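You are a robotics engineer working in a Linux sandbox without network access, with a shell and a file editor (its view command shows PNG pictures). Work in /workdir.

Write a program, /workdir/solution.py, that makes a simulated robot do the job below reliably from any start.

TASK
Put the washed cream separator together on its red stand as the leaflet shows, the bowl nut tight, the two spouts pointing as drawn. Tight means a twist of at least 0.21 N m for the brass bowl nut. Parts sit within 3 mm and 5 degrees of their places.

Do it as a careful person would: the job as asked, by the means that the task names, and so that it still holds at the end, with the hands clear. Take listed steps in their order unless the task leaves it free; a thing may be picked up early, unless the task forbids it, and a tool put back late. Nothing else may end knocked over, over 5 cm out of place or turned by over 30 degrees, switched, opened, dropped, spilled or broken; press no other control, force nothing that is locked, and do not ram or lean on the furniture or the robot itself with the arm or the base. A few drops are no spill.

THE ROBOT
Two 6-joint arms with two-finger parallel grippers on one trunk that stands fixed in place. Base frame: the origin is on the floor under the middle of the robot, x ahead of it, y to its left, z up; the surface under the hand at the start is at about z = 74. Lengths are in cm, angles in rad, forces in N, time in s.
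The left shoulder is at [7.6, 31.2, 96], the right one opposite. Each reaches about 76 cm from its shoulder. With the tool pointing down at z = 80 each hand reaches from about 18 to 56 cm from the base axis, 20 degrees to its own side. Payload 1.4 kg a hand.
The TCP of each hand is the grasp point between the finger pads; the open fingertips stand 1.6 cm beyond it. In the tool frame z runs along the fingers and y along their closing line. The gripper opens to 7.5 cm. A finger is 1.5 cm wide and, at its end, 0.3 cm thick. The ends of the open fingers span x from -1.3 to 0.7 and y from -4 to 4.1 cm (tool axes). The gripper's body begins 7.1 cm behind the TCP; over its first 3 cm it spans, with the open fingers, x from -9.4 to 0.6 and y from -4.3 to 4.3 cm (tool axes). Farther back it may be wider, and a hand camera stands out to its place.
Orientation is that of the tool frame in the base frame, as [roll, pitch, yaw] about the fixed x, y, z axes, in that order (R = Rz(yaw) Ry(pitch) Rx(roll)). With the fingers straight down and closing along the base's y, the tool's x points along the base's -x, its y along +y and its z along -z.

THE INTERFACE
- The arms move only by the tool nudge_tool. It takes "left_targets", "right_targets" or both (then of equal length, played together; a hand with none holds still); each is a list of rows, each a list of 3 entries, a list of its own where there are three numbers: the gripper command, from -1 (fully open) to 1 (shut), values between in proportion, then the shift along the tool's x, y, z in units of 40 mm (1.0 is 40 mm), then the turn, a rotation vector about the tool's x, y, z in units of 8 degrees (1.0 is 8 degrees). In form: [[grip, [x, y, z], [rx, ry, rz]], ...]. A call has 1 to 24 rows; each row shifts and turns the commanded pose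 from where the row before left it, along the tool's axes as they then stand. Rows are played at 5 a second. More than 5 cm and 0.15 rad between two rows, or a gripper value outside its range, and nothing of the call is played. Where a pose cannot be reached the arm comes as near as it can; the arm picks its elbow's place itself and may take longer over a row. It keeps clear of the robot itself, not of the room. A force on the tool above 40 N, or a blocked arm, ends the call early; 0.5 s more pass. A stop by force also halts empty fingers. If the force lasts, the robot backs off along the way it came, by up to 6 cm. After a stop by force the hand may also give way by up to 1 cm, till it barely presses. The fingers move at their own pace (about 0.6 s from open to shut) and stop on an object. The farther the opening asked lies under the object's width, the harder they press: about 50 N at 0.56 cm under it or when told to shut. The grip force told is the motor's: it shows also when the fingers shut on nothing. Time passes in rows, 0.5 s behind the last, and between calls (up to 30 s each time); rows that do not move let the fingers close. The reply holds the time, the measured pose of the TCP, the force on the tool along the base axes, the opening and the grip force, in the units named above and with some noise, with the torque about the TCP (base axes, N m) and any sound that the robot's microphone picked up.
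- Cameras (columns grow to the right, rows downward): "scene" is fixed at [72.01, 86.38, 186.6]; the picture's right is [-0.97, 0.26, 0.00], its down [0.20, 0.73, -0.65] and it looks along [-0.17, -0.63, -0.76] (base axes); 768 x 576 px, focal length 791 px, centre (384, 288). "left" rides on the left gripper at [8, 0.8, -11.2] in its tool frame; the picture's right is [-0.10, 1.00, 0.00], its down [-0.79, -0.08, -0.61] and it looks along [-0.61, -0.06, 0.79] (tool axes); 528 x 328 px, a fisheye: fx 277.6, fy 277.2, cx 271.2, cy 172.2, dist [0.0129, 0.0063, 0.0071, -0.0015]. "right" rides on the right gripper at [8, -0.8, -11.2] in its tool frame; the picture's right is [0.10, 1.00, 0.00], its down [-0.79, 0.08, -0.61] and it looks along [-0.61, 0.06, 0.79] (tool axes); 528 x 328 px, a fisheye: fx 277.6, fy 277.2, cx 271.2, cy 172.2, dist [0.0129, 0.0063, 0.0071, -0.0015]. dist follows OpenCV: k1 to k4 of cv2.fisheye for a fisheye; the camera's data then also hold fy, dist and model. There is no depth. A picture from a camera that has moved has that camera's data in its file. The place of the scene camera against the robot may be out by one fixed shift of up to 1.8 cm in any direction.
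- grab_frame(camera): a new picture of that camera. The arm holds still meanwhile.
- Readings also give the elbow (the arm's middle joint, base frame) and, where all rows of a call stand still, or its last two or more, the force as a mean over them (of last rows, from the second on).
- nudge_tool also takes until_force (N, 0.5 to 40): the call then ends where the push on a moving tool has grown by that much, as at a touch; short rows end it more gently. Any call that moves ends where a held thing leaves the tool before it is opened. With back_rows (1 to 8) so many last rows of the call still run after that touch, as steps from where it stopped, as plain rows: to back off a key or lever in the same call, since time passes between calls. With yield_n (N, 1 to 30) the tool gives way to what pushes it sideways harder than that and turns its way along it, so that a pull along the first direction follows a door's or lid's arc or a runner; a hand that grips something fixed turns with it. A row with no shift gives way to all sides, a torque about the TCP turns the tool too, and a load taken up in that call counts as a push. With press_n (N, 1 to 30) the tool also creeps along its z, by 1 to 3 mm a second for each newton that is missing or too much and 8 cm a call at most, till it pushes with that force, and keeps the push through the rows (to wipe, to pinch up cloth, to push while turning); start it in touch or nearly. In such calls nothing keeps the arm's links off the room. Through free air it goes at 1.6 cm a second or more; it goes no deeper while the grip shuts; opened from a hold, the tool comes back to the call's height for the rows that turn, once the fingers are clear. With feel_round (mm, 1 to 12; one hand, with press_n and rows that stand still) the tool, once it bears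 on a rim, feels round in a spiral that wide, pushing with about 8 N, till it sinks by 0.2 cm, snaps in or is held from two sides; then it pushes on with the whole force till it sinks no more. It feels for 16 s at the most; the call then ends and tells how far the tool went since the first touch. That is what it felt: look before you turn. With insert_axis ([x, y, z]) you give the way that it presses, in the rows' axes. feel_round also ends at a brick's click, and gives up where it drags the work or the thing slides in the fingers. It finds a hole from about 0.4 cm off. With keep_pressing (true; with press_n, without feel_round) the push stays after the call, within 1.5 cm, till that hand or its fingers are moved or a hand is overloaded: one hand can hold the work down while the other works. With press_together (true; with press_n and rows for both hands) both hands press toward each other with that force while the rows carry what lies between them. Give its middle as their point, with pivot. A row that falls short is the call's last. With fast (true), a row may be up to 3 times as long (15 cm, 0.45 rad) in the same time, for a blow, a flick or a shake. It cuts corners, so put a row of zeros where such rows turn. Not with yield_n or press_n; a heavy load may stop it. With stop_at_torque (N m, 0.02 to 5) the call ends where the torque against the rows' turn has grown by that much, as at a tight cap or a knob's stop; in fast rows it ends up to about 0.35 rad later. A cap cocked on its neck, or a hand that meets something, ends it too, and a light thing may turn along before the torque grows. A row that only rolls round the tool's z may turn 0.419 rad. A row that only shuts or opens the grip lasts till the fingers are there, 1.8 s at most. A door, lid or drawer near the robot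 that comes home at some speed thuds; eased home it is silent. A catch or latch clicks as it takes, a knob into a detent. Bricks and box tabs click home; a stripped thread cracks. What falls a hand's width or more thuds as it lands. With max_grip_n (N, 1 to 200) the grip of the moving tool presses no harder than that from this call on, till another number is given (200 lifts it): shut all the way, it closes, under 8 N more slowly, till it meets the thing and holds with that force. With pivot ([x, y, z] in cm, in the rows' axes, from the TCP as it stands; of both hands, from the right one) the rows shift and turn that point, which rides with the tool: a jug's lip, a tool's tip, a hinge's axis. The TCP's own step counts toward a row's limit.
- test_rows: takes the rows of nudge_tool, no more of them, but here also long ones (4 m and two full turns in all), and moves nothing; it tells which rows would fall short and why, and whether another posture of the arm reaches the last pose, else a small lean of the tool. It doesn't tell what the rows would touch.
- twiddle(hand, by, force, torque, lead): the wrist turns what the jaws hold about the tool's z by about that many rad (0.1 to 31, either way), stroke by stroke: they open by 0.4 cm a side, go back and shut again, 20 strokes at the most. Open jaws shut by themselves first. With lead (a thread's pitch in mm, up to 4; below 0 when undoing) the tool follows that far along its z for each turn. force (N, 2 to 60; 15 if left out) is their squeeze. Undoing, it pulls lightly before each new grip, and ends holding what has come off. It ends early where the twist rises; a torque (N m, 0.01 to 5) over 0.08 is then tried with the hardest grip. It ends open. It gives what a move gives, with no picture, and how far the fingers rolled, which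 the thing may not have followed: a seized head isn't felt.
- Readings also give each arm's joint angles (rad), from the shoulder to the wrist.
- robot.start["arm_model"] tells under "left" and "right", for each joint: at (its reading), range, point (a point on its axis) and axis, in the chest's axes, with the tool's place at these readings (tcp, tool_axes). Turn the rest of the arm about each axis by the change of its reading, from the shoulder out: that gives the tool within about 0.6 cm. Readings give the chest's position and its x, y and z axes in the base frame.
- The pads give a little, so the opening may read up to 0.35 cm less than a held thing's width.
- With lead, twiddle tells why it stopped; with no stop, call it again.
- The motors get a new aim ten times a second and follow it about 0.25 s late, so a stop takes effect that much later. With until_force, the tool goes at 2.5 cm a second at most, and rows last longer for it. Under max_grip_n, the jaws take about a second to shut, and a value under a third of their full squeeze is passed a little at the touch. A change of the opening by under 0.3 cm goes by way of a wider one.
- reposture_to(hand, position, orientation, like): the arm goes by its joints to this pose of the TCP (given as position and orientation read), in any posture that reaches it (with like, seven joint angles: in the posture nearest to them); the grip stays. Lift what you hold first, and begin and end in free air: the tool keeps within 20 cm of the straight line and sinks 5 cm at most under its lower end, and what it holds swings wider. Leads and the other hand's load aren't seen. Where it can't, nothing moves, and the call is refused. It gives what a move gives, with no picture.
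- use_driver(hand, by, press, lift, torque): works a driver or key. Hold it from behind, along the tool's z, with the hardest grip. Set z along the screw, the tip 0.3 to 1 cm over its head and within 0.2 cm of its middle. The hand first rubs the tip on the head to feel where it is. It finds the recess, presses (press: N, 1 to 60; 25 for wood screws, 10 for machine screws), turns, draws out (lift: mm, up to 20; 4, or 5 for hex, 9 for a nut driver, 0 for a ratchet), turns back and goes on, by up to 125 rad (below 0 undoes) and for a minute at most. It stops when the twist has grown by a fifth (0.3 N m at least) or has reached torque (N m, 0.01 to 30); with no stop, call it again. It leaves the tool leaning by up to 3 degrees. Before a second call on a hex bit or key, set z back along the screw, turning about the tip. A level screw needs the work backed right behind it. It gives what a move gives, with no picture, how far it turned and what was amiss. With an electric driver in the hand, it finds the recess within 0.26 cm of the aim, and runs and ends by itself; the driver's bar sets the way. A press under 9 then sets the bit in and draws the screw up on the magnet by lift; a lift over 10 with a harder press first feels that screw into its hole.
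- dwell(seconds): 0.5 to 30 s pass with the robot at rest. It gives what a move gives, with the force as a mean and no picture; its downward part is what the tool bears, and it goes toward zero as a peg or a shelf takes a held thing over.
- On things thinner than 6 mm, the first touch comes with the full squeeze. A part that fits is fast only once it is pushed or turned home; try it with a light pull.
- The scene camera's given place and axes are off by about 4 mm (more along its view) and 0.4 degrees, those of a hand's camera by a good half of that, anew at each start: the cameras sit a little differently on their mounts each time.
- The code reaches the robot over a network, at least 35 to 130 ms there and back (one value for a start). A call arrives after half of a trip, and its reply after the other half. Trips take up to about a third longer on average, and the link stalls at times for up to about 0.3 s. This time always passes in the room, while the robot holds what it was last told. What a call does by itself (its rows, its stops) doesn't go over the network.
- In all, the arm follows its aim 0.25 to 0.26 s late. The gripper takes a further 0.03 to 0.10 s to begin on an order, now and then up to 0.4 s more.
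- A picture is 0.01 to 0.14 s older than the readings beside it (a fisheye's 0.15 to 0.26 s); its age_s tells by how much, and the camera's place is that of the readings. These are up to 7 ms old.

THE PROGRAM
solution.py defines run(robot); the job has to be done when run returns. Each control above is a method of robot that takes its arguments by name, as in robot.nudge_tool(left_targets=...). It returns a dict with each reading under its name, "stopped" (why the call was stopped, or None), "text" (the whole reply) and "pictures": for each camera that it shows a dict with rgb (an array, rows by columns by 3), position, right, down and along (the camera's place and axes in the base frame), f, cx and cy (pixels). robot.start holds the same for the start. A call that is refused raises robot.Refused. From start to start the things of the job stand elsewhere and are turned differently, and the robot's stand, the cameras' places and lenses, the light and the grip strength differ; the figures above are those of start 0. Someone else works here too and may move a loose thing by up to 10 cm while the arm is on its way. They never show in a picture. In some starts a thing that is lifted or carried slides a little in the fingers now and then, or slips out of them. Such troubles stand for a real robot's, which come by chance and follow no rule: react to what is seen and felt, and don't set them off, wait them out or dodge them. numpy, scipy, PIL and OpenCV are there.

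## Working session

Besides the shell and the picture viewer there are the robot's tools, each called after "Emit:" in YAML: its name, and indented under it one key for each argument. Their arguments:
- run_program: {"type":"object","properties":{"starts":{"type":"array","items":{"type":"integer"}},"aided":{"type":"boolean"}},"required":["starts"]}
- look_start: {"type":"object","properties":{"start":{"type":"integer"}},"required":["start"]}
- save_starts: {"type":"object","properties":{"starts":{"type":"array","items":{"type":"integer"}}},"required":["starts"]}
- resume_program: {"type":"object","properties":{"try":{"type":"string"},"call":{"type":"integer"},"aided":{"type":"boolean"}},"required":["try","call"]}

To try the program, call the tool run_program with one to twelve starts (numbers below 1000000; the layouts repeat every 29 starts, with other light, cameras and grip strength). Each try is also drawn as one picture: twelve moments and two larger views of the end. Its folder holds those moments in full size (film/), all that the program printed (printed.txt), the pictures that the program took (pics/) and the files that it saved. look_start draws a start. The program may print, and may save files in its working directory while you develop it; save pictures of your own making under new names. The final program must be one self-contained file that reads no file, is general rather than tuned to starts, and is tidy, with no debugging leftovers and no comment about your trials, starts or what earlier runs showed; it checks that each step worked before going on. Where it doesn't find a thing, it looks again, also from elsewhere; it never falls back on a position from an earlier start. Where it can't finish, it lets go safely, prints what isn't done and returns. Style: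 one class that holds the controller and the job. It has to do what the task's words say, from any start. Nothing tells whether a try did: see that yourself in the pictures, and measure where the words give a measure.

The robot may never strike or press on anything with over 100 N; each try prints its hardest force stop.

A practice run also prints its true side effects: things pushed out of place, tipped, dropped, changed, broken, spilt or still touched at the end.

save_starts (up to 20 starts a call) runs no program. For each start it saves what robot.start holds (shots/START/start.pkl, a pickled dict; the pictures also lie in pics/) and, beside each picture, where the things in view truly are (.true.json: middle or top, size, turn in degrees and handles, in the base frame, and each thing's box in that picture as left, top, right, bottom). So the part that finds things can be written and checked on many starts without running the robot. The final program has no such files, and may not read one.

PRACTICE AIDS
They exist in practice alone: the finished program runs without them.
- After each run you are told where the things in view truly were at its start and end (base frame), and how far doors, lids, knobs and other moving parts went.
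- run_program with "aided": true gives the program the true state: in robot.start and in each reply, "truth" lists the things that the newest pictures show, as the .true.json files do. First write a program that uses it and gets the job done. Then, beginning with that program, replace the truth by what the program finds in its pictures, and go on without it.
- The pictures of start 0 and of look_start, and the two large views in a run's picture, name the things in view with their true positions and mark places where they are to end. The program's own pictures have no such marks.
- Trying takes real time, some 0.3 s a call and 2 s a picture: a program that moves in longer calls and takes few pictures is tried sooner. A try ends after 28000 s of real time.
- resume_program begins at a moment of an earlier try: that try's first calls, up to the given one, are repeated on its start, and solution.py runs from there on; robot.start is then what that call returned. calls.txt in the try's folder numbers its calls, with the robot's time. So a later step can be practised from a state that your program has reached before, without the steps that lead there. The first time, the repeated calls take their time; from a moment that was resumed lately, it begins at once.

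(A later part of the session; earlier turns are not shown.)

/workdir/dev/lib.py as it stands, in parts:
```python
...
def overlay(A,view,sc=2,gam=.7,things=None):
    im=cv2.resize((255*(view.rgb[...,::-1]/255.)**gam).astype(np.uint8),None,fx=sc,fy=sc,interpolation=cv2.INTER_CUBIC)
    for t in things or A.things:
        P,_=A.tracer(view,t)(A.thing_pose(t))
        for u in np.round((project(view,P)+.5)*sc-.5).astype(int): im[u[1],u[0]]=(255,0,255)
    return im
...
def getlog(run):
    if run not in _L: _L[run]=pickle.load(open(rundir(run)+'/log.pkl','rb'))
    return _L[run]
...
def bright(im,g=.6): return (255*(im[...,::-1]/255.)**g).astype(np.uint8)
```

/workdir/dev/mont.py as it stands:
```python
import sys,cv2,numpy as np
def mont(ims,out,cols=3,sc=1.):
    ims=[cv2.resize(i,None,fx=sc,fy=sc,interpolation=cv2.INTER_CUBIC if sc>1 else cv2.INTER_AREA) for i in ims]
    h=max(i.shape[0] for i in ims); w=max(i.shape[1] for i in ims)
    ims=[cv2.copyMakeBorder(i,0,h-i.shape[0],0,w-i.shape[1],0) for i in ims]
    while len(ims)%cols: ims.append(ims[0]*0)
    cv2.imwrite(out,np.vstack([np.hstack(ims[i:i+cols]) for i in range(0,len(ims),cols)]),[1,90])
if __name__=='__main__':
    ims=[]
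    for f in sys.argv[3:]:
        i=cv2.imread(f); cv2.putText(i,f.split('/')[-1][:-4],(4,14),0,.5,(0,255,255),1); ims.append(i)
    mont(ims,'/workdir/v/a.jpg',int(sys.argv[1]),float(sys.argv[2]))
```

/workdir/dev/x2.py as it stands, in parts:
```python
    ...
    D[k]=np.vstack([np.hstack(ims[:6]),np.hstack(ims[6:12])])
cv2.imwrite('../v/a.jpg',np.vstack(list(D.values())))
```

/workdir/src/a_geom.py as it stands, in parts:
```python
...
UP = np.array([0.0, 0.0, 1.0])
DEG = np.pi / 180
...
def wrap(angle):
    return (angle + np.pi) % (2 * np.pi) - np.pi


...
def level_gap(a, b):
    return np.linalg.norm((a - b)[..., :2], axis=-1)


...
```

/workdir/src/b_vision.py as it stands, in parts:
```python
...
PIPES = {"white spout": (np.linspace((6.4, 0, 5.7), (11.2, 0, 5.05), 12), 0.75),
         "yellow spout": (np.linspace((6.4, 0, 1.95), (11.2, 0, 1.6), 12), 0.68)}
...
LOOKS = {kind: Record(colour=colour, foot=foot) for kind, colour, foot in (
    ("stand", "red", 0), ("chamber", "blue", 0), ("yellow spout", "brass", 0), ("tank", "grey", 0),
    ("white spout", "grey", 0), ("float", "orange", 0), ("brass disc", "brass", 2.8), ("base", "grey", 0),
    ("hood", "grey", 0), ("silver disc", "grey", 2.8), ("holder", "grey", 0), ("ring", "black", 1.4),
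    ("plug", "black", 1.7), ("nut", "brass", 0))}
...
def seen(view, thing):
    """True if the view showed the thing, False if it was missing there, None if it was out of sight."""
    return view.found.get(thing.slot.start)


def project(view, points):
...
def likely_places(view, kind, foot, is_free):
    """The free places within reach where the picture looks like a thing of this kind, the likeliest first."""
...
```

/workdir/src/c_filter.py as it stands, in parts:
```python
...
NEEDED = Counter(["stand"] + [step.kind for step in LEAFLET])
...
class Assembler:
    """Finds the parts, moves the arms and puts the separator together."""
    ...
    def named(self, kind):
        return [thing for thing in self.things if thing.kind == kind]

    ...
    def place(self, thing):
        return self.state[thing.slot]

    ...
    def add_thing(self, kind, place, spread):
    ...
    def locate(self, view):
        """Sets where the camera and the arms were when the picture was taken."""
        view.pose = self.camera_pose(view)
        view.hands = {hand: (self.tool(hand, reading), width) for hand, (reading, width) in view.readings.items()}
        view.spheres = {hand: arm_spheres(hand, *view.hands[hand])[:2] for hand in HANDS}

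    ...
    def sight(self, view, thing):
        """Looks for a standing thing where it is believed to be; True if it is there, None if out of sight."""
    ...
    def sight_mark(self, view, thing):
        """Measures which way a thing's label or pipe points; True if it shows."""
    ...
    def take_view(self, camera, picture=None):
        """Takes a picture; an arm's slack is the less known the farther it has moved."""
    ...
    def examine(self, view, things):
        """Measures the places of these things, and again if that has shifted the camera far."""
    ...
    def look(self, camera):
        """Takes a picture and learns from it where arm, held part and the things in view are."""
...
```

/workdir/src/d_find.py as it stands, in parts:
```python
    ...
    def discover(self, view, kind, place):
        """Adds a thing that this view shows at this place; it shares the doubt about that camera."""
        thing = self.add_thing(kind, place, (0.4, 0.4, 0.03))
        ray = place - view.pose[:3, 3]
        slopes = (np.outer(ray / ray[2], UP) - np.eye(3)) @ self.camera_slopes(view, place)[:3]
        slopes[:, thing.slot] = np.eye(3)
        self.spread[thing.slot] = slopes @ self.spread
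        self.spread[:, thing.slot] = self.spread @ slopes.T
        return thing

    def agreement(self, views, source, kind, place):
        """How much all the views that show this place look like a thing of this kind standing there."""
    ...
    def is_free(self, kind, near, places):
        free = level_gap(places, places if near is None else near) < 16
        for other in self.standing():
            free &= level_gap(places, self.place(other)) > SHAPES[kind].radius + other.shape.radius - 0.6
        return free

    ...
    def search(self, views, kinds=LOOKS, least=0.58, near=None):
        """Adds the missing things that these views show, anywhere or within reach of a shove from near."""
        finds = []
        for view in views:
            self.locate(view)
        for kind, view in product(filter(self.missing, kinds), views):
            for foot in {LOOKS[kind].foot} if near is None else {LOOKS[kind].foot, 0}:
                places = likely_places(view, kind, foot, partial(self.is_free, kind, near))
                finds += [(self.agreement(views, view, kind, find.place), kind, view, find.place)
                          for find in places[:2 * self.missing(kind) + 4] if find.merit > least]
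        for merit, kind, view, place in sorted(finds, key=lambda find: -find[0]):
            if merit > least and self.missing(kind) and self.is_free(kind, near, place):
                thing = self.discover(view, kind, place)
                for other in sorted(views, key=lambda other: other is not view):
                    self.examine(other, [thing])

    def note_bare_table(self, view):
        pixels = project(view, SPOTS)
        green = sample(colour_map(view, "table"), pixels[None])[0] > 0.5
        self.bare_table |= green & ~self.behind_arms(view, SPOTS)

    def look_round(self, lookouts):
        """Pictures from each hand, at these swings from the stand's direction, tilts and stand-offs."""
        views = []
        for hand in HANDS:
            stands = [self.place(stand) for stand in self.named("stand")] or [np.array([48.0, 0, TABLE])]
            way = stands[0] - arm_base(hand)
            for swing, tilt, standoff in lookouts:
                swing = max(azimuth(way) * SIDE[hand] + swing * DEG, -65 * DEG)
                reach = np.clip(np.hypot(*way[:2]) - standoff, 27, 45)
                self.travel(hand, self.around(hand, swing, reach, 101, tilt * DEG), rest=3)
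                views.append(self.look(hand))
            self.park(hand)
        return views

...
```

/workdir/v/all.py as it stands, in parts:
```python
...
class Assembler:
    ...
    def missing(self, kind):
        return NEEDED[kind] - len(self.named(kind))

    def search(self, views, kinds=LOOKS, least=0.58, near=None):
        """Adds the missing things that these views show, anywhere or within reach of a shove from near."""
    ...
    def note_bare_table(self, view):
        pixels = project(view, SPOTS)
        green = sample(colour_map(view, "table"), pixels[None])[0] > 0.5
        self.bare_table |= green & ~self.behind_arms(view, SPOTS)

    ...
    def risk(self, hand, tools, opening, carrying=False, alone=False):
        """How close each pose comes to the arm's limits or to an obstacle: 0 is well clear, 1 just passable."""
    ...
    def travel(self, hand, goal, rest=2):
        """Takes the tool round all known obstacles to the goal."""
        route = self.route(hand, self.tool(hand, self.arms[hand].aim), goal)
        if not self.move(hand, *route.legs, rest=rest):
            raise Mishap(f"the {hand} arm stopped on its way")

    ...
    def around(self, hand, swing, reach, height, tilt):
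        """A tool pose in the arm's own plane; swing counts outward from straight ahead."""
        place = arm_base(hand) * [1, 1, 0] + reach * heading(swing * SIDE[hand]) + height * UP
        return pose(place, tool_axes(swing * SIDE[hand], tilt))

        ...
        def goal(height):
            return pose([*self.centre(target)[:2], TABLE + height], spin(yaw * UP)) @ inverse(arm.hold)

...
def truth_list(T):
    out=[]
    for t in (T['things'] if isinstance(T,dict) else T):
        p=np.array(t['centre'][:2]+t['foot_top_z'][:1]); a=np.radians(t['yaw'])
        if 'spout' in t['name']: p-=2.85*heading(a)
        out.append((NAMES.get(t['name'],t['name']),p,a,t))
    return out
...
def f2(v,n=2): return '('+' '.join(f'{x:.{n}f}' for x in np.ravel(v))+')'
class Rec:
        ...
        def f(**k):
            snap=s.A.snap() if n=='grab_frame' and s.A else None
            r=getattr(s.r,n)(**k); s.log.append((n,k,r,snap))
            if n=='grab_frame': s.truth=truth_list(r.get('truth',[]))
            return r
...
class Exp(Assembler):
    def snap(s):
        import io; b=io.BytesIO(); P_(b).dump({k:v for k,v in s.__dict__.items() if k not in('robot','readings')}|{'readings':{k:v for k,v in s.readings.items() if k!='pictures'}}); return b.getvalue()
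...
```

Emit:
run_program:
  starts: [0,6,7,10,12,13,17,18,20,26]
  aided: true

```text
start 0: the program ran to its end; ended at 63 s after 21 calls; force stops 0; side effects: none; picture: runs/020_start0/film.png
truly, at the start (base frame, cm): bowl base middle [60.8, -3.6, 78.4], turned -39.0 degrees; black sealing ring middle [37.8, 6.0, 75.6], turned -128.0 degrees; disc holder middle [23.9, -1.3, 76.3], turned -116.0 degrees; silver disc middle [62.1, 31.7, 77.7], turned -137.0 degrees; silver disc middle [55.9, 26.0, 77.7], turned -137.0 degrees; silver disc middle [43.7, 14.5, 77.7], turned -137.0 degrees; silver disc middle [67.8, 25.6, 77.7], turned -137.0 degrees; silver disc middle [61.7, 19.8, 77.7], turned -137.0 degrees; silver disc middle [55.6, 14.1, 77.7], turned -137.0 degrees; brass disc middle [49.8, 20.2, 78.2], turned -137.0 degrees; bowl hood middle [66.2, -15.8, 77.0], turned -55.0 degrees; white milk spout middle [76.1, 5.9, 77.3], turned 99.0 degrees; yellow cream spout middle [27.4, -15.3, 76.0], turned 51.0 degrees; blue float chamber middle [51.4, -24.9, 75.8], turned 50.0 degrees; orange float middle [34.2, -36.3, 75.0], turned 149.0 degrees; milk tank middle [38.1, -53.7, 78.2], turned -45.0 degrees
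truly, at the end (base frame, cm): bowl base middle [60.8, -3.6, 78.4], turned -39.0 degrees; black sealing ring middle [37.8, 6.0, 75.6], turned -128.0 degrees; disc holder middle [23.9, -1.3, 76.3], turned -116.0 degrees; silver disc middle [62.1, 31.7, 77.7], turned -137.0 degrees; silver disc middle [55.9, 26.0, 77.7], turned -137.0 degrees; silver disc middle [43.7, 14.5, 77.7], turned -137.0 degrees; silver disc middle [67.8, 25.6, 77.7], turned -137.0 degrees; silver disc middle [61.7, 19.8, 77.7], turned -137.0 degrees; silver disc middle [55.6, 14.1, 77.7], turned -137.0 degrees; brass disc middle [49.8, 20.2, 78.2], turned -137.0 degrees; bowl hood middle [66.2, -15.8, 77.0], turned -55.0 degrees; white milk spout middle [76.1, 5.9, 77.3], turned 99.0 degrees; yellow cream spout middle [27.4, -15.3, 76.0], turned 51.0 degrees; blue float chamber middle [51.4, -24.9, 75.8], turned 50.0 degrees; orange float middle [34.2, -36.3, 75.0], turned 149.0 degrees; milk tank middle [38.1, -53.7, 78.2], turned -45.0 degrees
calls 21 real 98 cpu 25

start 6: the program ran to its end; ended at 65 s after 22 calls; force stops 0; side effects: none; picture: runs/020_start6/film.png
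truly, at the start (base frame, cm): bowl base middle [62.3, 21.7, 78.4], turned 35.0 degrees; black sealing ring middle [44.6, 10.0, 75.6], turned -116.0 degrees; disc holder middle [59.3, -6.2, 76.3], turned -177.0 degrees; silver disc middle [42.3, 45.6, 77.7], turned -90.0 degrees; silver disc middle [42.3, 37.2, 77.7], turned -90.0 degrees; silver disc middle [42.3, 20.4, 77.7], turned -90.0 degrees; silver disc middle [50.7, 45.6, 77.7], turned -90.0 degrees; silver disc middle [50.7, 37.2, 77.7], turned -90.0 degrees; silver disc middle [50.7, 28.8, 77.7], turned -90.0 degrees; brass disc middle [42.3, 28.8, 78.2], turned -90.0 degrees; bowl hood middle [76.4, 23.5, 77.0], turned 4.0 degrees; white milk spout middle [64.5, 39.2, 77.3], turned -91.0 degrees; yellow cream spout middle [45.3, -31.5, 76.0], turned 110.0 degrees; blue float chamber middle [73.6, 2.4, 75.8], turned -180.0 degrees; orange float middle [42.6, -13.7, 75.0], turned 62.0 degrees; milk tank middle [67.4, -23.3, 78.2], turned -67.0 degrees
truly, at the end (base frame, cm): bowl base middle [62.3, 21.7, 78.4], turned 35.0 degrees; black sealing ring middle [44.6, 10.0, 75.6], turned -116.0 degrees; disc holder middle [59.3, -6.2, 76.3], turned -177.0 degrees; silver disc middle [42.3, 45.6, 77.7], turned -90.0 degrees; silver disc middle [42.3, 37.2, 77.7], turned -90.0 degrees; silver disc middle [42.3, 20.4, 77.7], turned -90.0 degrees; silver disc middle [50.7, 45.6, 77.7], turned -90.0 degrees; silver disc middle [50.7, 37.2, 77.7], turned -90.0 degrees; silver disc middle [50.7, 28.8, 77.7], turned -90.0 degrees; brass disc middle [42.3, 28.8, 78.2], turned -90.0 degrees; bowl hood middle [76.4, 23.5, 77.0], turned 4.0 degrees; white milk spout middle [64.5, 39.2, 77.3], turned -91.0 degrees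; yellow cream spout middle [45.3, -31.5, 76.0], turned 110.0 degrees; blue float chamber middle [73.6, 2.4, 75.8], turned -180.0 degrees; orange float middle [42.6, -13.7, 75.0], turned 62.0 degrees; milk tank middle [67.4, -23.3, 78.2], turned -67.0 degrees
calls 22 real 96 cpu 25

start 7: the program ran to its end; ended at 64 s after 22 calls; force stops 0; side effects: none; picture: runs/020_start7/film.png
truly, at the start (base frame, cm): bowl base middle [69.7, -12.2, 78.4], turned 76.0 degrees; black sealing ring middle [36.3, -12.2, 75.6], turned -83.0 degrees; disc holder middle [35.8, -30.4, 76.3], turned 21.0 degrees; silver disc middle [38.3, 25.4, 77.7], turned -93.0 degrees; silver disc middle [38.0, 17.0, 77.7], turned -93.0 degrees; silver disc middle [37.2, 0.2, 77.7], turned -93.0 degrees; silver disc middle [46.7, 25.0, 77.7], turned -93.0 degrees; silver disc middle [46.4, 16.6, 77.7], turned -93.0 degrees; silver disc middle [46.0, 8.2, 77.7], turned -93.0 degrees; brass disc middle [37.6, 8.6, 78.2], turned -93.0 degrees; bowl hood middle [62.8, 0.0, 77.0], turned 47.0 degrees; white milk spout middle [64.0, 16.1, 77.3], turned 176.0 degrees; yellow cream spout middle [37.2, -47.0, 76.0], turned -153.0 degrees; blue float chamber middle [57.7, -31.4, 75.8], turned -84.0 degrees; orange float middle [70.1, -24.0, 75.0], turned 17.0 degrees; milk tank middle [76.5, -48.7, 78.2], turned -97.0 degrees
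truly, at the end (base frame, cm): bowl base middle [69.7, -12.2, 78.4], turned 76.0 degrees; black sealing ring middle [36.3, -12.2, 75.6], turned -83.0 degrees; disc holder middle [35.8, -30.4, 76.3], turned 21.0 degrees; silver disc middle [38.3, 25.4, 77.7], turned -93.0 degrees; silver disc middle [38.0, 17.0, 77.7], turned -93.0 degrees; silver disc middle [37.2, 0.2, 77.7], turned -93.0 degrees; silver disc middle [46.7, 25.0, 77.7], turned -93.0 degrees; silver disc middle [46.4, 16.6, 77.7], turned -93.0 degrees; silver disc middle [46.0, 8.2, 77.7], turned -93.0 degrees; brass disc middle [37.6, 8.6, 78.2], turned -93.0 degrees; bowl hood middle [62.8, 0.0, 77.0], turned 47.0 degrees; white milk spout middle [64.0, 16.1, 77.3], turned 176.0 degrees; yellow cream spout middle [37.2, -47.0, 76.0], turned -153.0 degrees; blue float chamber middle [57.7, -31.4, 75.8], turned -84.0 degrees; orange float middle [70.1, -24.0, 75.0], turned 17.0 degrees; milk tank middle [76.5, -48.7, 78.2], turned -97.0 degrees
calls 22 real 105 cpu 24

start 10: the program ran to its end; ended at 60 s after 21 calls; force stops 0; side effects: none; picture: runs/020_start10/film.png
truly, at the start (base frame, cm): bowl base middle [58.2, 27.7, 78.4], turned 12.0 degrees; black sealing ring middle [39.9, 8.1, 75.6], turned -95.0 degrees; disc holder middle [62.9, 5.2, 76.3], turned -164.0 degrees; silver disc middle [40.2, 45.6, 77.7], turned -98.0 degrees; silver disc middle [39.0, 37.3, 77.7], turned -98.0 degrees; silver disc middle [36.7, 20.7, 77.7], turned -98.0 degrees; silver disc middle [48.5, 44.5, 77.7], turned -98.0 degrees; silver disc middle [47.4, 36.2, 77.7], turned -98.0 degrees; silver disc middle [46.2, 27.8, 77.7], turned -98.0 degrees; brass disc middle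 [37.9, 29.0, 78.2], turned -98.0 degrees; bowl hood middle [68.4, 24.4, 77.0], turned 81.0 degrees; white milk spout middle [64.0, 41.9, 77.3], turned -20.0 degrees; yellow cream spout middle [40.9, -30.8, 76.0], turned 124.0 degrees; blue float chamber middle [58.0, -6.6, 75.8], turned -85.0 degrees; orange float middle [71.9, 3.7, 75.0], turned 49.0 degrees; milk tank middle [72.0, -28.5, 78.2], turned -1.0 degrees
truly, at the end (base frame, cm): bowl base middle [58.2, 27.7, 78.4], turned 12.0 degrees; black sealing ring middle [39.9, 8.1, 75.6], turned -95.0 degrees; disc holder middle [62.9, 5.2, 76.3], turned -164.0 degrees; silver disc middle [40.2, 45.6, 77.7], turned -98.0 degrees; silver disc middle [39.0, 37.3, 77.7], turned -98.0 degrees; silver disc middle [36.7, 20.7, 77.7], turned -98.0 degrees; silver disc middle [48.5, 44.5, 77.7], turned -98.0 degrees; silver disc middle [47.4, 36.2, 77.7], turned -98.0 degrees; silver disc middle [46.2, 27.8, 77.7], turned -98.0 degrees; brass disc middle [37.9, 29.0, 78.2], turned -98.0 degrees; bowl hood middle [68.4, 24.4, 77.0], turned 81.0 degrees; white milk spout middle [64.0, 41.9, 77.3], turned -20.0 degrees; yellow cream spout middle [40.9, -30.8, 76.0], turned 124.0 degrees; blue float chamber middle [58.0, -6.6, 75.8], turned -85.0 degrees; orange float middle [71.9, 3.7, 75.0], turned 49.0 degrees; milk tank middle [72.0, -28.5, 78.2], turned -1.0 degrees
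calls 21 real 95 cpu 23

start 12: the program ran to its end; ended at 68 s after 23 calls; force stops 0; side effects: none; picture: runs/020_start12/film.png
truly, at the start (base frame, cm): bowl base middle [62.4, 24.4, 78.4], turned 68.0 degrees; black sealing ring middle [43.7, 10.0, 75.6], turned -81.0 degrees; disc holder middle [40.2, -7.8, 76.3], turned -114.0 degrees; silver disc middle [43.3, 45.6, 77.7], turned -92.0 degrees; silver disc middle [42.9, 37.2, 77.7], turned -92.0 degrees; silver disc middle [42.3, 20.4, 77.7], turned -92.0 degrees; silver disc middle [51.7, 45.3, 77.7], turned -92.0 degrees; silver disc middle [51.3, 36.9, 77.7], turned -92.0 degrees; silver disc middle [51.0, 28.5, 77.7], turned -92.0 degrees; brass disc middle [42.6, 28.8, 78.2], turned -92.0 degrees; bowl hood middle [73.4, 17.6, 77.0], turned 158.0 degrees; white milk spout middle [79.7, 37.9, 77.3], turned -146.0 degrees; yellow cream spout middle [44.9, -26.1, 76.0], turned 51.0 degrees; blue float chamber middle [65.6, -7.4, 75.8], turned 121.0 degrees; orange float middle [51.8, -5.7, 75.0], turned -59.0 degrees; milk tank middle [71.5, -25.5, 78.2], turned -90.0 degrees
truly, at the end (base frame, cm): bowl base middle [62.4, 24.4, 78.4], turned 68.0 degrees; black sealing ring middle [43.7, 10.0, 75.6], turned -81.0 degrees; disc holder middle [40.2, -7.8, 76.3], turned -114.0 degrees; silver disc middle [43.3, 45.6, 77.7], turned -92.0 degrees; silver disc middle [42.9, 37.2, 77.7], turned -92.0 degrees; silver disc middle [42.3, 20.4, 77.7], turned -92.0 degrees; silver disc middle [51.7, 45.3, 77.7], turned -92.0 degrees; silver disc middle [51.3, 36.9, 77.7], turned -92.0 degrees; silver disc middle [51.0, 28.5, 77.7], turned -92.0 degrees; brass disc middle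 [42.6, 28.8, 78.2], turned -92.0 degrees; bowl hood middle [73.4, 17.6, 77.0], turned 158.0 degrees; white milk spout middle [79.7, 37.9, 77.3], turned -146.0 degrees; yellow cream spout middle [44.9, -26.1, 76.0], turned 51.0 degrees; blue float chamber middle [65.6, -7.4, 75.8], turned 121.0 degrees; orange float middle [51.8, -5.7, 75.0], turned -59.0 degrees; milk tank middle [71.5, -25.5, 78.2], turned -90.0 degrees
calls 23 real 87 cpu 25

start 13: the program ran to its end; ended at 67 s after 22 calls; force stops 0; side effects: none; picture: runs/020_start13/film.png
truly, at the start (base frame, cm): bowl base middle [73.7, 12.0, 78.4], turned -5.0 degrees; black sealing ring middle [43.9, 8.6, 75.6], turned -90.0 degrees; disc holder middle [39.6, -0.8, 76.3], turned -168.0 degrees; silver disc middle [40.9, 44.3, 77.7], turned -83.0 degrees; silver disc middle [42.0, 36.0, 77.7], turned -83.0 degrees; silver disc middle [44.1, 19.3, 77.7], turned -83.0 degrees; silver disc middle [49.2, 45.3, 77.7], turned -83.0 degrees; silver disc middle [50.3, 37.0, 77.7], turned -83.0 degrees; silver disc middle [51.4, 28.7, 77.7], turned -83.0 degrees; brass disc middle [43.0, 27.6, 78.2], turned -83.0 degrees; bowl hood middle [63.5, 21.1, 77.0], turned 167.0 degrees; white milk spout middle [67.7, 40.3, 77.3], turned 129.0 degrees; yellow cream spout middle [43.9, -21.6, 76.0], turned 84.0 degrees; blue float chamber middle [66.0, -9.5, 75.8], turned -90.0 degrees; orange float middle [72.0, 2.0, 75.0], turned 122.0 degrees; milk tank middle [71.5, -25.5, 78.2], turned -90.0 degrees
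truly, at the end (base frame, cm): bowl base middle [73.7, 12.0, 78.4], turned -5.0 degrees; black sealing ring middle [43.9, 8.6, 75.6], turned -90.0 degrees; disc holder middle [39.6, -0.8, 76.3], turned -168.0 degrees; silver disc middle [40.9, 44.3, 77.7], turned -83.0 degrees; silver disc middle [42.0, 36.0, 77.7], turned -83.0 degrees; silver disc middle [44.1, 19.3, 77.7], turned -83.0 degrees; silver disc middle [49.2, 45.3, 77.7], turned -83.0 degrees; silver disc middle [50.3, 37.0, 77.7], turned -83.0 degrees; silver disc middle [51.4, 28.7, 77.7], turned -83.0 degrees; brass disc middle [43.0, 27.6, 78.2], turned -83.0 degrees; bowl hood middle [63.5, 21.1, 77.0], turned 167.0 degrees; white milk spout middle [67.7, 40.3, 77.3], turned 129.0 degrees; yellow cream spout middle [43.9, -21.6, 76.0], turned 84.0 degrees; blue float chamber middle [66.0, -9.5, 75.8], turned -90.0 degrees; orange float middle [72.0, 2.0, 75.0], turned 122.0 degrees; milk tank middle [71.5, -25.5, 78.2], turned -90.0 degrees
calls 22 real 96 cpu 26

start 17: the program ran to its end; ended at 66 s after 21 calls; force stops 0; side effects: none; picture: runs/020_start17/film.png
truly, at the start (base frame, cm): bowl base middle [54.1, 20.3, 78.4], turned -175.0 degrees; black sealing ring middle [34.6, 6.3, 75.6], turned -89.0 degrees; disc holder middle [35.8, -9.3, 76.3], turned -31.0 degrees; silver disc middle [36.2, 41.5, 77.7], turned -89.0 degrees; silver disc middle [36.3, 33.1, 77.7], turned -89.0 degrees; silver disc middle [36.5, 16.3, 77.7], turned -89.0 degrees; silver disc middle [44.6, 41.5, 77.7], turned -89.0 degrees; silver disc middle [44.7, 33.1, 77.7], turned -89.0 degrees; silver disc middle [44.8, 24.7, 77.7], turned -89.0 degrees; brass disc middle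 [36.4, 24.7, 78.2], turned -89.0 degrees; bowl hood middle [64.8, 15.3, 77.0], turned -23.0 degrees; white milk spout middle [62.1, 36.5, 77.3], turned -117.0 degrees; yellow cream spout middle [43.5, -39.9, 76.0], turned -85.0 degrees; blue float chamber middle [68.5, 2.7, 75.8], turned 86.0 degrees; orange float middle [57.7, -16.1, 75.0], turned -49.0 degrees; milk tank middle [82.3, -32.8, 78.2], turned 151.0 degrees
truly, at the end (base frame, cm): bowl base middle [54.1, 20.3, 78.4], turned -175.0 degrees; black sealing ring middle [34.6, 6.3, 75.6], turned -89.0 degrees; disc holder middle [35.8, -9.3, 76.3], turned -31.0 degrees; silver disc middle [36.2, 41.5, 77.7], turned -89.0 degrees; silver disc middle [36.3, 33.1, 77.7], turned -89.0 degrees; silver disc middle [36.5, 16.3, 77.7], turned -89.0 degrees; silver disc middle [44.6, 41.5, 77.7], turned -89.0 degrees; silver disc middle [44.7, 33.1, 77.7], turned -89.0 degrees; silver disc middle [44.8, 24.7, 77.7], turned -89.0 degrees; brass disc middle [36.4, 24.7, 78.2], turned -89.0 degrees; bowl hood middle [64.8, 15.3, 77.0], turned -23.0 degrees; white milk spout middle [62.1, 36.5, 77.3], turned -117.0 degrees; yellow cream spout middle [43.5, -39.9, 76.0], turned -85.0 degrees; blue float chamber middle [68.5, 2.7, 75.8], turned 86.0 degrees; orange float middle [57.7, -16.1, 75.0], turned -49.0 degrees; milk tank middle [82.3, -32.8, 78.2], turned 151.0 degrees
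calls 21 real 105 cpu 27

start 18: the program ran to its end; ended at 34 s after 10 calls; force stops 0; side effects: none; picture: runs/020_start18/film.png
truly, at the start (base frame, cm): bowl base middle [57.7, -36.1, 78.4], turned -136.0 degrees; black sealing ring middle [33.3, -29.5, 75.6], turned -128.0 degrees; disc holder middle [54.8, -46.9, 76.3], turned 150.0 degrees; silver disc middle [56.3, 0.1, 77.7], turned -131.0 degrees; silver disc middle [50.8, -6.2, 77.7], turned -131.0 degrees; silver disc middle [39.8, -18.9, 77.7], turned -131.0 degrees; silver disc middle [62.6, -5.4, 77.7], turned -131.0 degrees; silver disc middle [57.1, -11.7, 77.7], turned -131.0 degrees; silver disc middle [51.6, -18.1, 77.7], turned -131.0 degrees; brass disc middle [45.3, -12.6, 78.2], turned -131.0 degrees; bowl hood middle [66.9, -41.1, 77.0], turned -59.0 degrees; white milk spout middle [78.9, -34.4, 77.3], turned 138.0 degrees; yellow cream spout middle [18.1, -49.7, 76.0], turned -52.0 degrees; blue float chamber middle [42.7, -60.3, 75.8], turned -77.0 degrees; orange float middle [27.2, -39.4, 75.0], turned -66.0 degrees; milk tank middle [29.0, -72.1, 78.2], turned -135.0 degrees
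truly, at the end (base frame, cm): bowl base middle [57.7, -36.1, 78.4], turned -136.0 degrees; black sealing ring middle [33.3, -29.5, 75.6], turned -128.0 degrees; disc holder middle [54.8, -46.9, 76.3], turned 150.0 degrees; silver disc middle [56.3, 0.1, 77.7], turned -131.0 degrees; silver disc middle [50.8, -6.2, 77.7], turned -131.0 degrees; silver disc middle [39.8, -18.9, 77.7], turned -131.0 degrees; silver disc middle [62.6, -5.4, 77.7], turned -131.0 degrees; silver disc middle [57.1, -11.7, 77.7], turned -131.0 degrees; silver disc middle [51.6, -18.1, 77.7], turned -131.0 degrees; brass disc middle [45.3, -12.6, 78.2], turned -131.0 degrees; bowl hood middle [66.9, -41.1, 77.0], turned -59.0 degrees; white milk spout middle [78.9, -34.4, 77.3], turned 138.0 degrees; yellow cream spout middle [18.1, -49.7, 76.0], turned -52.0 degrees; blue float chamber middle [42.7, -60.3, 75.8], turned -77.0 degrees; orange float middle [27.2, -39.4, 75.0], turned -66.0 degrees; milk tank middle [29.0, -72.1, 78.2], turned -135.0 degrees
)
             ~~~~~~~~~~~~~~~^^^^^^^^^^^^^
  File "solution.py", line 1054, in look_round
    self.travel(hand, self.around(hand, swing, reach, 101, tilt * DEG), rest=3)
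    ~~~~~~~~~~~^^^^^^^^^^^^^^^^^^^^^^^^^^^^^^^^^^^^^^^^^^^^^^^^^^^^^^^^^^^^^^^^
  File "solution.py", line 1276, in travel
    raise Mishap(f"the {hand} arm stopped on its way")
<run_path>.Mishap: the left arm stopped on its way

calls 10 real 48 cpu 13

start 20: the program ran to its end; ended at 64 s after 21 calls; force stops 0; side effects: none; picture: runs/020_start20/film.png
truly, at the start (base frame, cm): bowl base middle [52.8, 16.1, 78.4], turned -102.0 degrees; black sealing ring middle [30.7, -1.0, 75.6], turned -98.0 degrees; disc holder middle [45.4, -17.7, 76.3], turned -9.0 degrees; silver disc middle [32.7, 41.0, 77.7], turned -90.0 degrees; silver disc middle [32.7, 32.6, 77.7], turned -90.0 degrees; silver disc middle [32.8, 15.8, 77.7], turned -90.0 degrees; silver disc middle [41.1, 41.0, 77.7], turned -90.0 degrees; silver disc middle [41.1, 32.6, 77.7], turned -90.0 degrees; silver disc middle [41.1, 24.2, 77.7], turned -90.0 degrees; brass disc middle [32.7, 24.2, 78.2], turned -90.0 degrees; bowl hood middle [65.0, 9.7, 77.0], turned 56.0 degrees; white milk spout middle [57.7, 31.0, 77.3], turned 83.0 degrees; yellow cream spout middle [35.0, -38.3, 76.0], turned 116.0 degrees; blue float chamber middle [61.4, -11.2, 75.8], turned 162.0 degrees; orange float middle [58.0, 0.6, 75.0], turned 84.0 degrees; milk tank middle [77.8, -32.7, 78.2], turned -44.0 degrees
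truly, at the end (base frame, cm): bowl base middle [52.8, 16.1, 78.4], turned -102.0 degrees; black sealing ring middle [30.7, -1.0, 75.6], turned -98.0 degrees; disc holder middle [45.4, -17.7, 76.3], turned -9.0 degrees; silver disc middle [32.7, 41.0, 77.7], turned -90.0 degrees; silver disc middle [32.7, 32.6, 77.7], turned -90.0 degrees; silver disc middle [32.8, 15.8, 77.7], turned -90.0 degrees; silver disc middle [41.1, 41.0, 77.7], turned -90.0 degrees; silver disc middle [41.1, 32.6, 77.7], turned -90.0 degrees; silver disc middle [41.1, 24.2, 77.7], turned -90.0 degrees; brass disc middle [32.7, 24.2, 78.2], turned -90.0 degrees; bowl hood middle [65.0, 9.7, 77.0], turned 56.0 degrees; white milk spout middle [57.7, 31.0, 77.3], turned 83.0 degrees; yellow cream spout middle [35.0, -38.3, 76.0], turned 116.0 degrees; blue float chamber middle [61.4, -11.2, 75.8], turned 162.0 degrees; orange float middle [58.0, 0.6, 75.0], turned 84.0 degrees; milk tank middle [77.8, -32.7, 78.2], turned -44.0 degrees
calls 21 real 95 cpu 24

start 26: the program ran to its end; ended at 31 s after 9 calls; force stops 0; side effects: none; picture: runs/020_start26/film.png
truly, at the start (base frame, cm): bowl base middle [51.7, -46.8, 78.4], turned -5.0 degrees; black sealing ring middle [27.1, -22.3, 75.6], turned -131.0 degrees; disc holder middle [20.4, -28.3, 76.3], turned -143.0 degrees; silver disc middle [53.6, 3.0, 77.7], turned -134.0 degrees; silver disc middle [47.8, -3.1, 77.7], turned -134.0 degrees; silver disc middle [36.2, -15.2, 77.7], turned -134.0 degrees; silver disc middle [59.7, -2.8, 77.7], turned -134.0 degrees; silver disc middle [53.9, -8.9, 77.7], turned -134.0 degrees; silver disc middle [48.1, -14.9, 77.7], turned -134.0 degrees; brass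 disc middle [42.0, -9.1, 78.2], turned -134.0 degrees; bowl hood middle [60.3, -38.4, 77.0], turned -134.0 degrees; white milk spout middle [65.4, -20.6, 77.3], turned -20.0 degrees; yellow cream spout middle [16.4, -48.0, 76.0], turned -172.0 degrees; blue float chamber middle [37.6, -55.4, 75.8], turned -21.0 degrees; orange float middle [26.0, -36.2, 75.0], turned -38.0 degrees; milk tank middle [28.4, -73.7, 78.2], turned -134.0 degrees
truly, at the end (base frame, cm): bowl base middle [51.7, -46.8, 78.4], turned -5.0 degrees; black sealing ring middle [27.1, -22.3, 75.6], turned -131.0 degrees; disc holder middle [20.4, -28.3, 76.3], turned -143.0 degrees; silver disc middle [53.6, 3.0, 77.7], turned -134.0 degrees; silver disc middle [47.8, -3.1, 77.7], turned -134.0 degrees; silver disc middle [36.2, -15.2, 77.7], turned -134.0 degrees; silver disc middle [59.7, -2.8, 77.7], turned -134.0 degrees; silver disc middle [53.9, -8.9, 77.7], turned -134.0 degrees; silver disc middle [48.1, -14.9, 77.7], turned -134.0 degrees; brass disc middle [42.0, -9.1, 78.2], turned -134.0 degrees; bowl hood middle [60.3, -38.4, 77.0], turned -134.0 degrees; white milk spout middle [65.4, -20.6, 77.3], turned -20.0 degrees; yellow cream spout middle [16.4, -48.0, 76.0], turned -172.0 degrees; blue float chamber middle [37.6, -55.4, 75.8], turned -21.0 degrees; orange float middle [26.0, -36.2, 75.0], turned -38.0 degrees; milk tank middle [28.4, -73.7, 78.2], turned -134.0 degrees
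)
             ~~~~~~~~~~~~~~~^^^^^^^^^^^^^
  File "solution.py", line 1054, in look_round
    self.travel(hand, self.around(hand, swing, reach, 101, tilt * DEG), rest=3)
    ~~~~~~~~~~~^^^^^^^^^^^^^^^^^^^^^^^^^^^^^^^^^^^^^^^^^^^^^^^^^^^^^^^^^^^^^^^^
  File "solution.py", line 1276, in travel
    raise Mishap(f"the {hand} arm stopped on its way")
<run_path>.Mishap: the left arm stopped on its way

calls 9 real 48 cpu 13
```

```bash
cd /workdir; grep -B3 Traceback runs/020_start18/trace.txt | cut -c1-330;  grep -B3 Traceback runs/020_start26/trace.txt | cut -c1-330; cd dev; python - <<'E'
from lib import *
print(getlog('020_start18')[-1][2]['text'][:700])
E
cat > s1.py <<'E'
from lib import *
class Rp:
    def __init__(s,L): s.L=L; s.start=L[0][2]; s.truth=[]
def survey(run,verbose=False):
    L=getlog(run); R=Rp(L); A=Assembler(R); V=[A.take_view('scene',R.start['pictures']['scene'])]; tr=truth_list(R.start['truth']); o=[]
    for i,(n,k,r,_) in enumerate(L):
        if n!='grab_frame': A.readings=r; continue
        R.grab_frame=lambda camera:r; v=A.look(k['camera']); V.append(v); tr+=truth_list(r['truth'])
        if len(V)==2: A.search(V,['stand']); A.search(V,["chamber", "yellow spout", "float"], least=0.7)
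        o.append(f"{v.camera[0]}{sum(x is True for x in v.found.values())}/{sum(x is False for x in v.found.values())}")
    return A,V,tr,o
if __name__=='__main__':
  for run in sys.argv[1:]:
    A,V,tr,o=survey(run); t0=time.time(); M={}
    ag=A.agreement
    def agr(views,src,kind,place): m=ag(views,src,kind,place); M[kind,tuple(place)]=m; return m
    A.agreement=agr; A.search(V); E=[]; bad=[]
    for t in A.things:
        c=[x for x in tr if x[0]==t.kind]; p=A.place(t); m=max([m for (k,q),m in M.items() if k==t.kind and level_gap(np.array(q),p)<1.5] or [9])
        if m<.7: bad.append(f'{t.kind}~{m:.2f}')
        if c:
            x=min(c,key=lambda x:np.linalg.norm(x[1]-p)); e=x[1]-p
            if np.linalg.norm(e)>3: bad.append(f'WRONG {t.kind}{f2(p,0)}')
            else: E.append(e)
            if t.kind in PIPES and abs(wrap(x[2]-t.yaw))>3*DEG: bad.append(f'YAW {t.kind} {t.yaw/DEG:.0f} {x[2]/DEG:.0f} {t.yaw_doubt/DEG:.0f}')
        elif t.kind!='stand': bad.append(f'{t.kind}{f2(p[:2],0)}')
    false=sorted([(round(m,2),k) for (k,q),m in M.items() if all(level_gap(np.array(q),A.place(t))>1.5 for t in A.named(k))])[-2:]
    print(run,*o,'%.0fs'%(time.time()-t0),'mean',f2(np.mean(E,0)[:2]),'sd %.2f'%np.std(E,0).max(),'missing',[k for k in NEEDED if A.missing(k)],bad,false,'label %.1f'%(A.named('stand')[0].yaw/DEG))
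    del A.agreement
    for v in V: A.note_bare_table(v)
    A.things,A.readings; open(f'../v/A_{run}.pkl','wb').write(Exp.snap(A))
E
(python s1.py 020_start{0,6,7,10,18} > /tmp/o1 &  python s1.py 020_start{12,13,17,20,26} > /tmp/o2; wait); cat /tmp/o1 /tmp/o2 | sed 's/np.float..//g'
```

```text
9 LOOK left ok 3 lost []
    route risk 2.30 legs 2 top 101 4.4s
10   l travel (27.7 -9.4 101.0) miss (1.55 0.74 0.11) (8.2 4.3 2.2) F(3 -4 2) Tz0.01 w7.5 g0.0 left hand out of reach, approached as far as the arm can: row 10 (row 10: joint 4 at its end (1 is at the shoulder); short by 0.7 
Traceback (most recent call last):
8 LOOK left ok 3 lost []
    route risk 2.30 legs 2 top 101 4.6s
9   l travel (26.6 -10.0 101.0) miss (0.84 0.94 0.20) (8.8 4.4 1.4) F(3 -7 2) Tz0.02 w7.5 g0.1 left hand out of reach, approached as far as the arm can: row 11 (row 11: joint 4 at its end (1 is at the shoulder); short by 0.7 
Traceback (most recent call last):
time_s: 33.9
left_position: [26.03, -10.18, 100.42]
left_orientation: [-3.122, 0.227, 2.051]
left_wrist_force: [2.6, -4.5, 2.1]
left_ft_torque: [0.01, 0.03, 0.01]
left_width: 7.5
left_grip_force: 0.0
left_joint angles: [1.101, 0.787, 0.0, 0.611, 1.518, 1.553, 0.01]
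left_elbow: [15.17, 11.82, 114.55]
left hand out of reach, approached as far as the arm can: row 10 (row 10: joint 4 at its end (1 is at the shoulder); short by 0.7 cm and 0.052 rad)
right_position: [16.92, -53.42, 99.92]
right_orientation: [-3.138, 0.138, 2.012]
right_wrist_force: [-0.5, -1.0, 0.5]
right_ft_torque: [0.01, 0.03, 0.04]
right_width: 7.49
right_grip_force: 0.0
right_joint angles: [-1.133, -0.009, 0.0, 1.744, 1.271, 1
020_start0 s3/0 l3/0 l3/0 l2/0 l1/0 r1/0 r1/0 r2/0 r1/0 102s mean (0.09 0.26) sd 0.18 missing [] ['WRONG chamber(-6 -129 74)', 'nut(20 -8)', 'WRONG silver disc(47 -2 77)', 'WRONG silver disc(-179 -195 77)', 'WRONG silver disc(-110 -109 77)', 'WRONG silver disc(-110 33 77)', 'WRONG base(115 -4 74)', 'plug(50 9)', 'hood~0.65'] [((1.0), 'silver disc'), ((1.0), 'silver disc')] label 134.6
020_start6 s4/0 l0/1 l0/1 l2/0 l2/0 r2/0 r2/0 r3/0 r4/0 100s mean (0.32 -0.75) sd 0.07 missing [] ['nut(44 -4)', 'WRONG silver disc(36 15 77)', 'WRONG ring(-82 -40 75)', 'WRONG brass disc(10 34 77)', 'WRONG silver disc(41 71 77)', 'WRONG base(26 5 74)', 'WRONG tank(71 -41 74)', 'plug(4 -149)', 'hood~0.69'] [((0.91), 'silver disc'), ((0.92), 'silver disc')] label -180.2
020_start7 s3/0 l3/0 l3/0 l1/0 l1/0 r2/0 r2/0 r2/0 r3/0 123s mean (-0.04 -0.27) sd 0.17 missing [] ['WRONG chamber(106 -237 74)', 'nut(42 -21)', 'WRONG silver disc(39 -143 77)', 'WRONG silver disc(-32 67 77)', 'WRONG silver disc(33 9 77)', 'WRONG white spout(53 -49 74)', 'YAW white spout 0 176 180', 'plug(45 0)', 'WRONG holder(62 -17 74)', 'tank~0.69'] [((0.94), 'silver disc'), ((0.94), 'silver disc')] label 179.6
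020_start10 s2/0 l1/0 l2/0 l1/0 l2/0 r1/0 r2/0 r1/0 r2/0 125s mean (-0.23 -0.29) sd 0.66 missing [] ['nut(39 -2)', 'WRONG chamber(196 25 74)', 'WRONG ring(72 -10 75)', 'WRONG silver disc(-42 46 77)', 'silver disc~0.49', 'WRONG white spout(-32 -12 74)', 'YAW white spout 0 -20 180', 'plug(8 7)', 'WRONG tank(61 -34 74)', 'holder~0.61'] [((0.96), 'chamber'), ((0.97), 'chamber')] label 180.4
020_start18 s3/0 l3/0 l3/0 52s mean (-0.09 0.36) sd 0.44 missing [] ['WRONG yellow spout(266 395 74)', 'YAW yellow spout 0 -52 180', 'nut(33 -49)', 'WRONG silver disc(1171 -300 77)', 'WRONG silver disc(57 -61 77)', 'WRONG silver disc(24 2 77)', 'WRONG silver disc(149 -17 77)', 'hood~0.69', 'plug(47 -25)', 'white spout~0.66', 'holder~0.66'] [((0.91), 'silver disc'), ((0.92), 'silver disc')] label 132.8
020_start12 s3/0 l3/0 l3/0 l2/0 l2/0 r0/1 r2/0 r3/0 r3/0 101s mean (0.49 -0.19) sd 0.13 missing [] ['WRONG chamber(-264 463 74)', 'nut(37 -0)', 'WRONG silver disc(43 49 77)', 'WRONG silver disc(16 41 77)', 'WRONG silver disc(27 43 77)', 'WRONG white spout(80 46 74)', 'YAW white spout 0 -146 180', 'plug(2 59)', 'WRONG tank(58 -48 74)', 'hood~0.67'] [((0.96), 'silver disc'), ((0.97), 'silver disc')] label 179.5
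020_start13 s3/0 l2/0 l2/0 l2/0 l1/0 r2/0 r2/0 r2/0 r3/0 97s mean (-0.40 -0.33) sd 0.38 missing ['tank'] ['WRONG chamber(158 -384 74)', 'nut(52 -7)', 'WRONG ring(23 3 75)', 'WRONG holder(32 -7 74)', 'plug(53 20)', 'WRONG white spout(67 40 74)', 'YAW white spout 0 129 180', 'hood~0.66'] [((0.97), 'ring'), ((0.97), 'ring')] label 178.7
020_start17 s3/0 l0/1 l3/0 l1/0 l2/0 r2/0 r2/0 r2/0 r3/0 117s mean (-0.71 0.36) sd 0.24 missing [] ['WRONG chamber(157 -207 74)', 'YAW yellow spout 0 -85 180', 'nut(45 -16)', 'WRONG silver disc(56 -35 77)', 'WRONG ring(12 86 75)', 'WRONG silver disc(36 47 77)', 'WRONG white spout(146 90 74)', 'YAW white spout 0 -117 180', 'WRONG holder(6 43 74)', 'plug(46 16)', 'WRONG tank(71 -26 74)', 'hood~0.63'] [((0.93), 'ring'), ((0.93), 'ring')] label -180.3
020_start20 s3/0 l2/0 l2/0 l2/0 l1/0 r1/0 r1/0 r1/0 r3/0 109s mean (-0.09 0.28) sd 0.13 missing [] ['WRONG chamber(-134 -373 74)', 'nut(38 -10)', 'WRONG silver disc(156 -80 77)', 'WRONG silver disc(-272 315 77)', 'WRONG silver disc(30 -11 77)', 'WRONG brass disc(25 25 77)', 'plug(28 27)', 'WRONG tank(65 -36 74)', 'hood~0.66'] [((0.96), 'silver disc'), ((0.96), 'silver disc')] label 179.2
020_start26 s3/0 l3/0 l3/0 49s mean (0.10 1.02) sd 0.21 missing [] ['WRONG chamber(-547 -718 74)', 'YAW yellow spout 0 -172 180', 'nut(31 -44)', 'WRONG silver disc(-123 156 77)', 'WRONG silver disc(-12 304 77)', 'WRONG silver disc(-4 -13 77)', 'plug(60 -39)', 'WRONG holder(53 1 74)', 'WRONG hood(64 -39 74)', 'base~0.69', 'tank~0.61'] [((0.92), 'silver disc'), ((0.92), 'silver disc')] label 133.9
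```

```bash
cd /workdir; python - <<'E'
p='/workdir/src/d_find.py'; s=open(p).read()
s=s.replace('''        thing = self.add_thing(kind, place, (0.4, 0.4, 0.03))
''','''        self.locate(view)
        thing = self.add_thing(kind, place, (0.4, 0.4, 0.03))
''')
old=s[s.index("        finds = []\n"):s.index("    def note_bare_table")]
new='''        finds = []
        for view in views:
            for other in views:
                self.locate(other)
            for kind in filter(self.missing, kinds):
                for foot in {LOOKS[kind].foot} if near is None else {LOOKS[kind].foot, 0}:
                    places = likely_places(view, kind, foot, partial(self.is_free, kind, near))
                    finds += [(self.agreement(views, view, kind, find.place), kind, view, find.place)
                              for find in places[:2 * self.missing(kind) + 3] if find.merit > least]
            # Plain cases are settled at once; doubtful ones wait for all the views.
            sure = least if view is views[-1] else 0.76
            for merit, kind, source, place in sorted(finds, key=lambda find: -find[0]):
                if merit > sure and self.missing(kind) and self.is_free(kind, near, place):
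                    thing = self.discover(source, kind, place)
                    for other in sorted(views, key=lambda other: other is not source):
                        self.examine(other, [thing])

'''
s=s.replace(old,new)
s=s.replace('''                reach = np.clip(np.hypot(*way[:2]) - standoff, 27, 45)
                self.travel(hand, self.around(hand, swing, reach, 101, tilt * DEG), rest=3)
                views.append(self.look(hand))
''','''                goal = self.around(hand, swing, np.clip(np.hypot(*way[:2]) - standoff, 27, 45), 101, tilt * DEG)
                if self.risk(hand, goal[None], 7.5)[0] < 0.9:
                    self.travel(hand, goal, rest=3)
                    views.append(self.look(hand))
''')
open(p,'w').write(s)
E
cd dev; (python s1.py 020_start{0,6,7,10,18} > /tmp/o1 &  python s1.py 020_start{12,13,17,20,26} > /tmp/o2; wait); cat /tmp/o1 /tmp/o2 | sed 's/np.float..//g'
```

```text
020_start0 s4/0 l0/1 l3/0 l2/0 l2/0 r2/0 r2/0 r3/0 r2/0 53s mean (0.26 0.21) sd 0.12 missing [] ['nut(20 -8)', 'plug(49 8)', 'hood~0.65'] [((0.61), 'hood'), ((0.62), 'hood')] label 134.7
020_start6 s4/0 l0/1 l0/1 l2/0 l2/0 r2/0 r2/0 r3/0 r4/0 38s mean (-0.35 -0.70) sd 0.09 missing [] ['YAW white spout 154 -91 1', 'nut(44 -4)', 'plug(51 21)', 'hood~0.69'] [((0.58), 'hood'), ((0.62), 'silver disc')] label -180.3
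020_start7 s4/0 l4/0 l3/0 l1/0 l1/0 r3/0 r3/0 r3/0 r4/0 70s mean (-0.14 -0.34) sd 0.17 missing [] ['nut(42 -22)', 'plug(46 0)', 'tank~0.69'] [((0.6), 'hood'), ((0.63), 'hood')] label 179.6
020_start10 s2/0 l1/0 l2/0 l1/0 l2/0 r1/0 r2/0 r1/0 r2/0 54s mean (-0.01 0.29) sd 0.10 missing [] ['nut(39 -2)', 'plug(45 19)', 'tank~0.70', 'holder~0.61'] [((0.58), 'hood'), ((0.6), 'hood')] label 180.4
020_start18 s4/0 l3/1 l3/1 27s mean (-0.02 0.51) sd 0.18 missing [] ['YAW yellow spout -56 -52 1', 'nut(33 -49)', 'plug(47 -25)', 'white spout~0.66', 'holder~0.65'] [((0.7), 'nut'), ((0.7), 'nut')] label 133.5
020_start12 s4/0 l4/0 l4/0 l2/0 l3/0 r3/0 r3/0 r4/0 r4/0 47s mean (0.77 -0.22) sd 0.15 missing [] ['nut(36 -0)', 'plug(50 20)', 'hood~0.69'] [((0.64), 'nut'), ((0.65), 'holder')] label 179.5
020_start13 s4/0 l3/0 l3/0 l2/0 l2/0 r3/0 r3/0 r3/0 r4/0 63s mean (-0.38 0.16) sd 0.10 missing [] ['nut(52 -7)', 'plug(53 20)', 'hood~0.67'] [((0.63), 'hood'), ((0.65), 'nut')] label 178.8
020_start17 s4/0 l4/0 l4/0 l1/0 l3/0 r3/0 r3/0 r2/0 r4/0 70s mean (-1.22 0.24) sd 0.34 missing [] ['YAW yellow spout 0 -85 180', 'nut(46 -16)', 'plug(46 16)', 'hood~0.63'] [((0.59), 'hood'), ((0.61), 'white spout')] label 179.6
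020_start20 s4/0 l3/0 l3/0 l2/0 l2/0 r3/0 r2/0 r2/0 r4/0 39s mean (0.07 0.65) sd 0.11 missing [] ['plug(41 15)', 'nut(38 -11)', 'hood~0.67'] [((0.63), 'nut'), ((0.66), 'holder')] label 179.5
020_start26 s4/0 l4/0 l4/0 26s mean (0.12 1.17) sd 0.12 missing [] ['YAW yellow spout 0 -172 180', 'nut(31 -44)', 'plug(42 -22)', 'base~0.69', 'holder~0.68', 'tank~0.60'] [((0.75), 'holder'), ((0.77), 'holder')] label 134.0
```

```bash
cd /workdir/dev; python - <<'E'
from s1 import *
ims=[]
for run,idx in (('020_start6',(2,3,4)),('020_start0',(2,))):
    A,V,tr,o=survey(run)
    st=A.named('stand')[0]
    for i in idx:
        v=V[i]; f=v.fits.get(st.slot.start); print(run,i,seen(v,st),f and (f.score,f.points,f.surprise,f.step[:3],f.step[3:]/DEG))
        A.locate(v); ims.append(overlay(A,v,1))
for run,kind in (('020_start17','yellow spout'),('020_start6','white spout')):
    A,V,tr,o=survey(run)
    if not A.named(kind): A.search(V,[kind])
    t=A.named(kind)[0]
    for v in V:
        A.locate(v); t.yaw_doubt=np.pi; 
        s=A.sight(v,t)
        if s:
            r=A.sight_mark(v,t); print(run,v.camera,r,round(t.yaw/DEG))
            u=project(v,A.place(t)+3*UP).astype(int); im=cv2.copyMakeBorder(bright(v.rgb,.7),90,90,90,90,0)[u[1]:u[1]+180,u[0]:u[0]+180]; im=cv2.resize(im,(264,264)); cv2.putText(im,f'{r} {t.yaw/DEG:.0f}',(4,16),0,.6,(0,255,255),1); ims.append(im)
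mont(ims[:4],'/tmp/a.jpg',3); mont(ims[4:],'/tmp/b.jpg',6)
a,b=cv2.imread('/tmp/a.jpg'),cv2.imread('/tmp/b.jpg'); cv2.imwrite('../v/a.jpg',np.vstack([a,b]))
E
```

```text
020_start6 2 False (np.float64(0.3802315112115894), 379, np.float64(2.1977538415920312), array([ 2.29, -1.45,  1.53]), array([-0.54, -1.36,  0.16]))
020_start6 3 False (np.float64(0.36049924437273867), 333, np.float64(2.196321137004246), array([ 2.67, -3.65,  2.36]), array([-0.87, -2.77, -1.87]))
020_start6 4 True (np.float64(0.49410374859503914), 123, np.float64(1.5039406648029163), array([-0.52,  0.43,  0.88]), array([ 0.53, -0.61, -0.28]))
020_start0 2 False (np.float64(0.385552632489554), 393, np.float64(1.921882291183159), array([ 0.42,  1.7 , -0.94]), array([-0.49,  2.3 ,  2.68]))
020_start17 scene False 0
020_start17 left False 0
020_start17 left False 0
020_start17 right False 0
020_start17 right False 0
020_start6 scene True -208
020_start6 scene True -91
020_start6 left True -90
020_start6 left False -90
020_start6 left True -88
```

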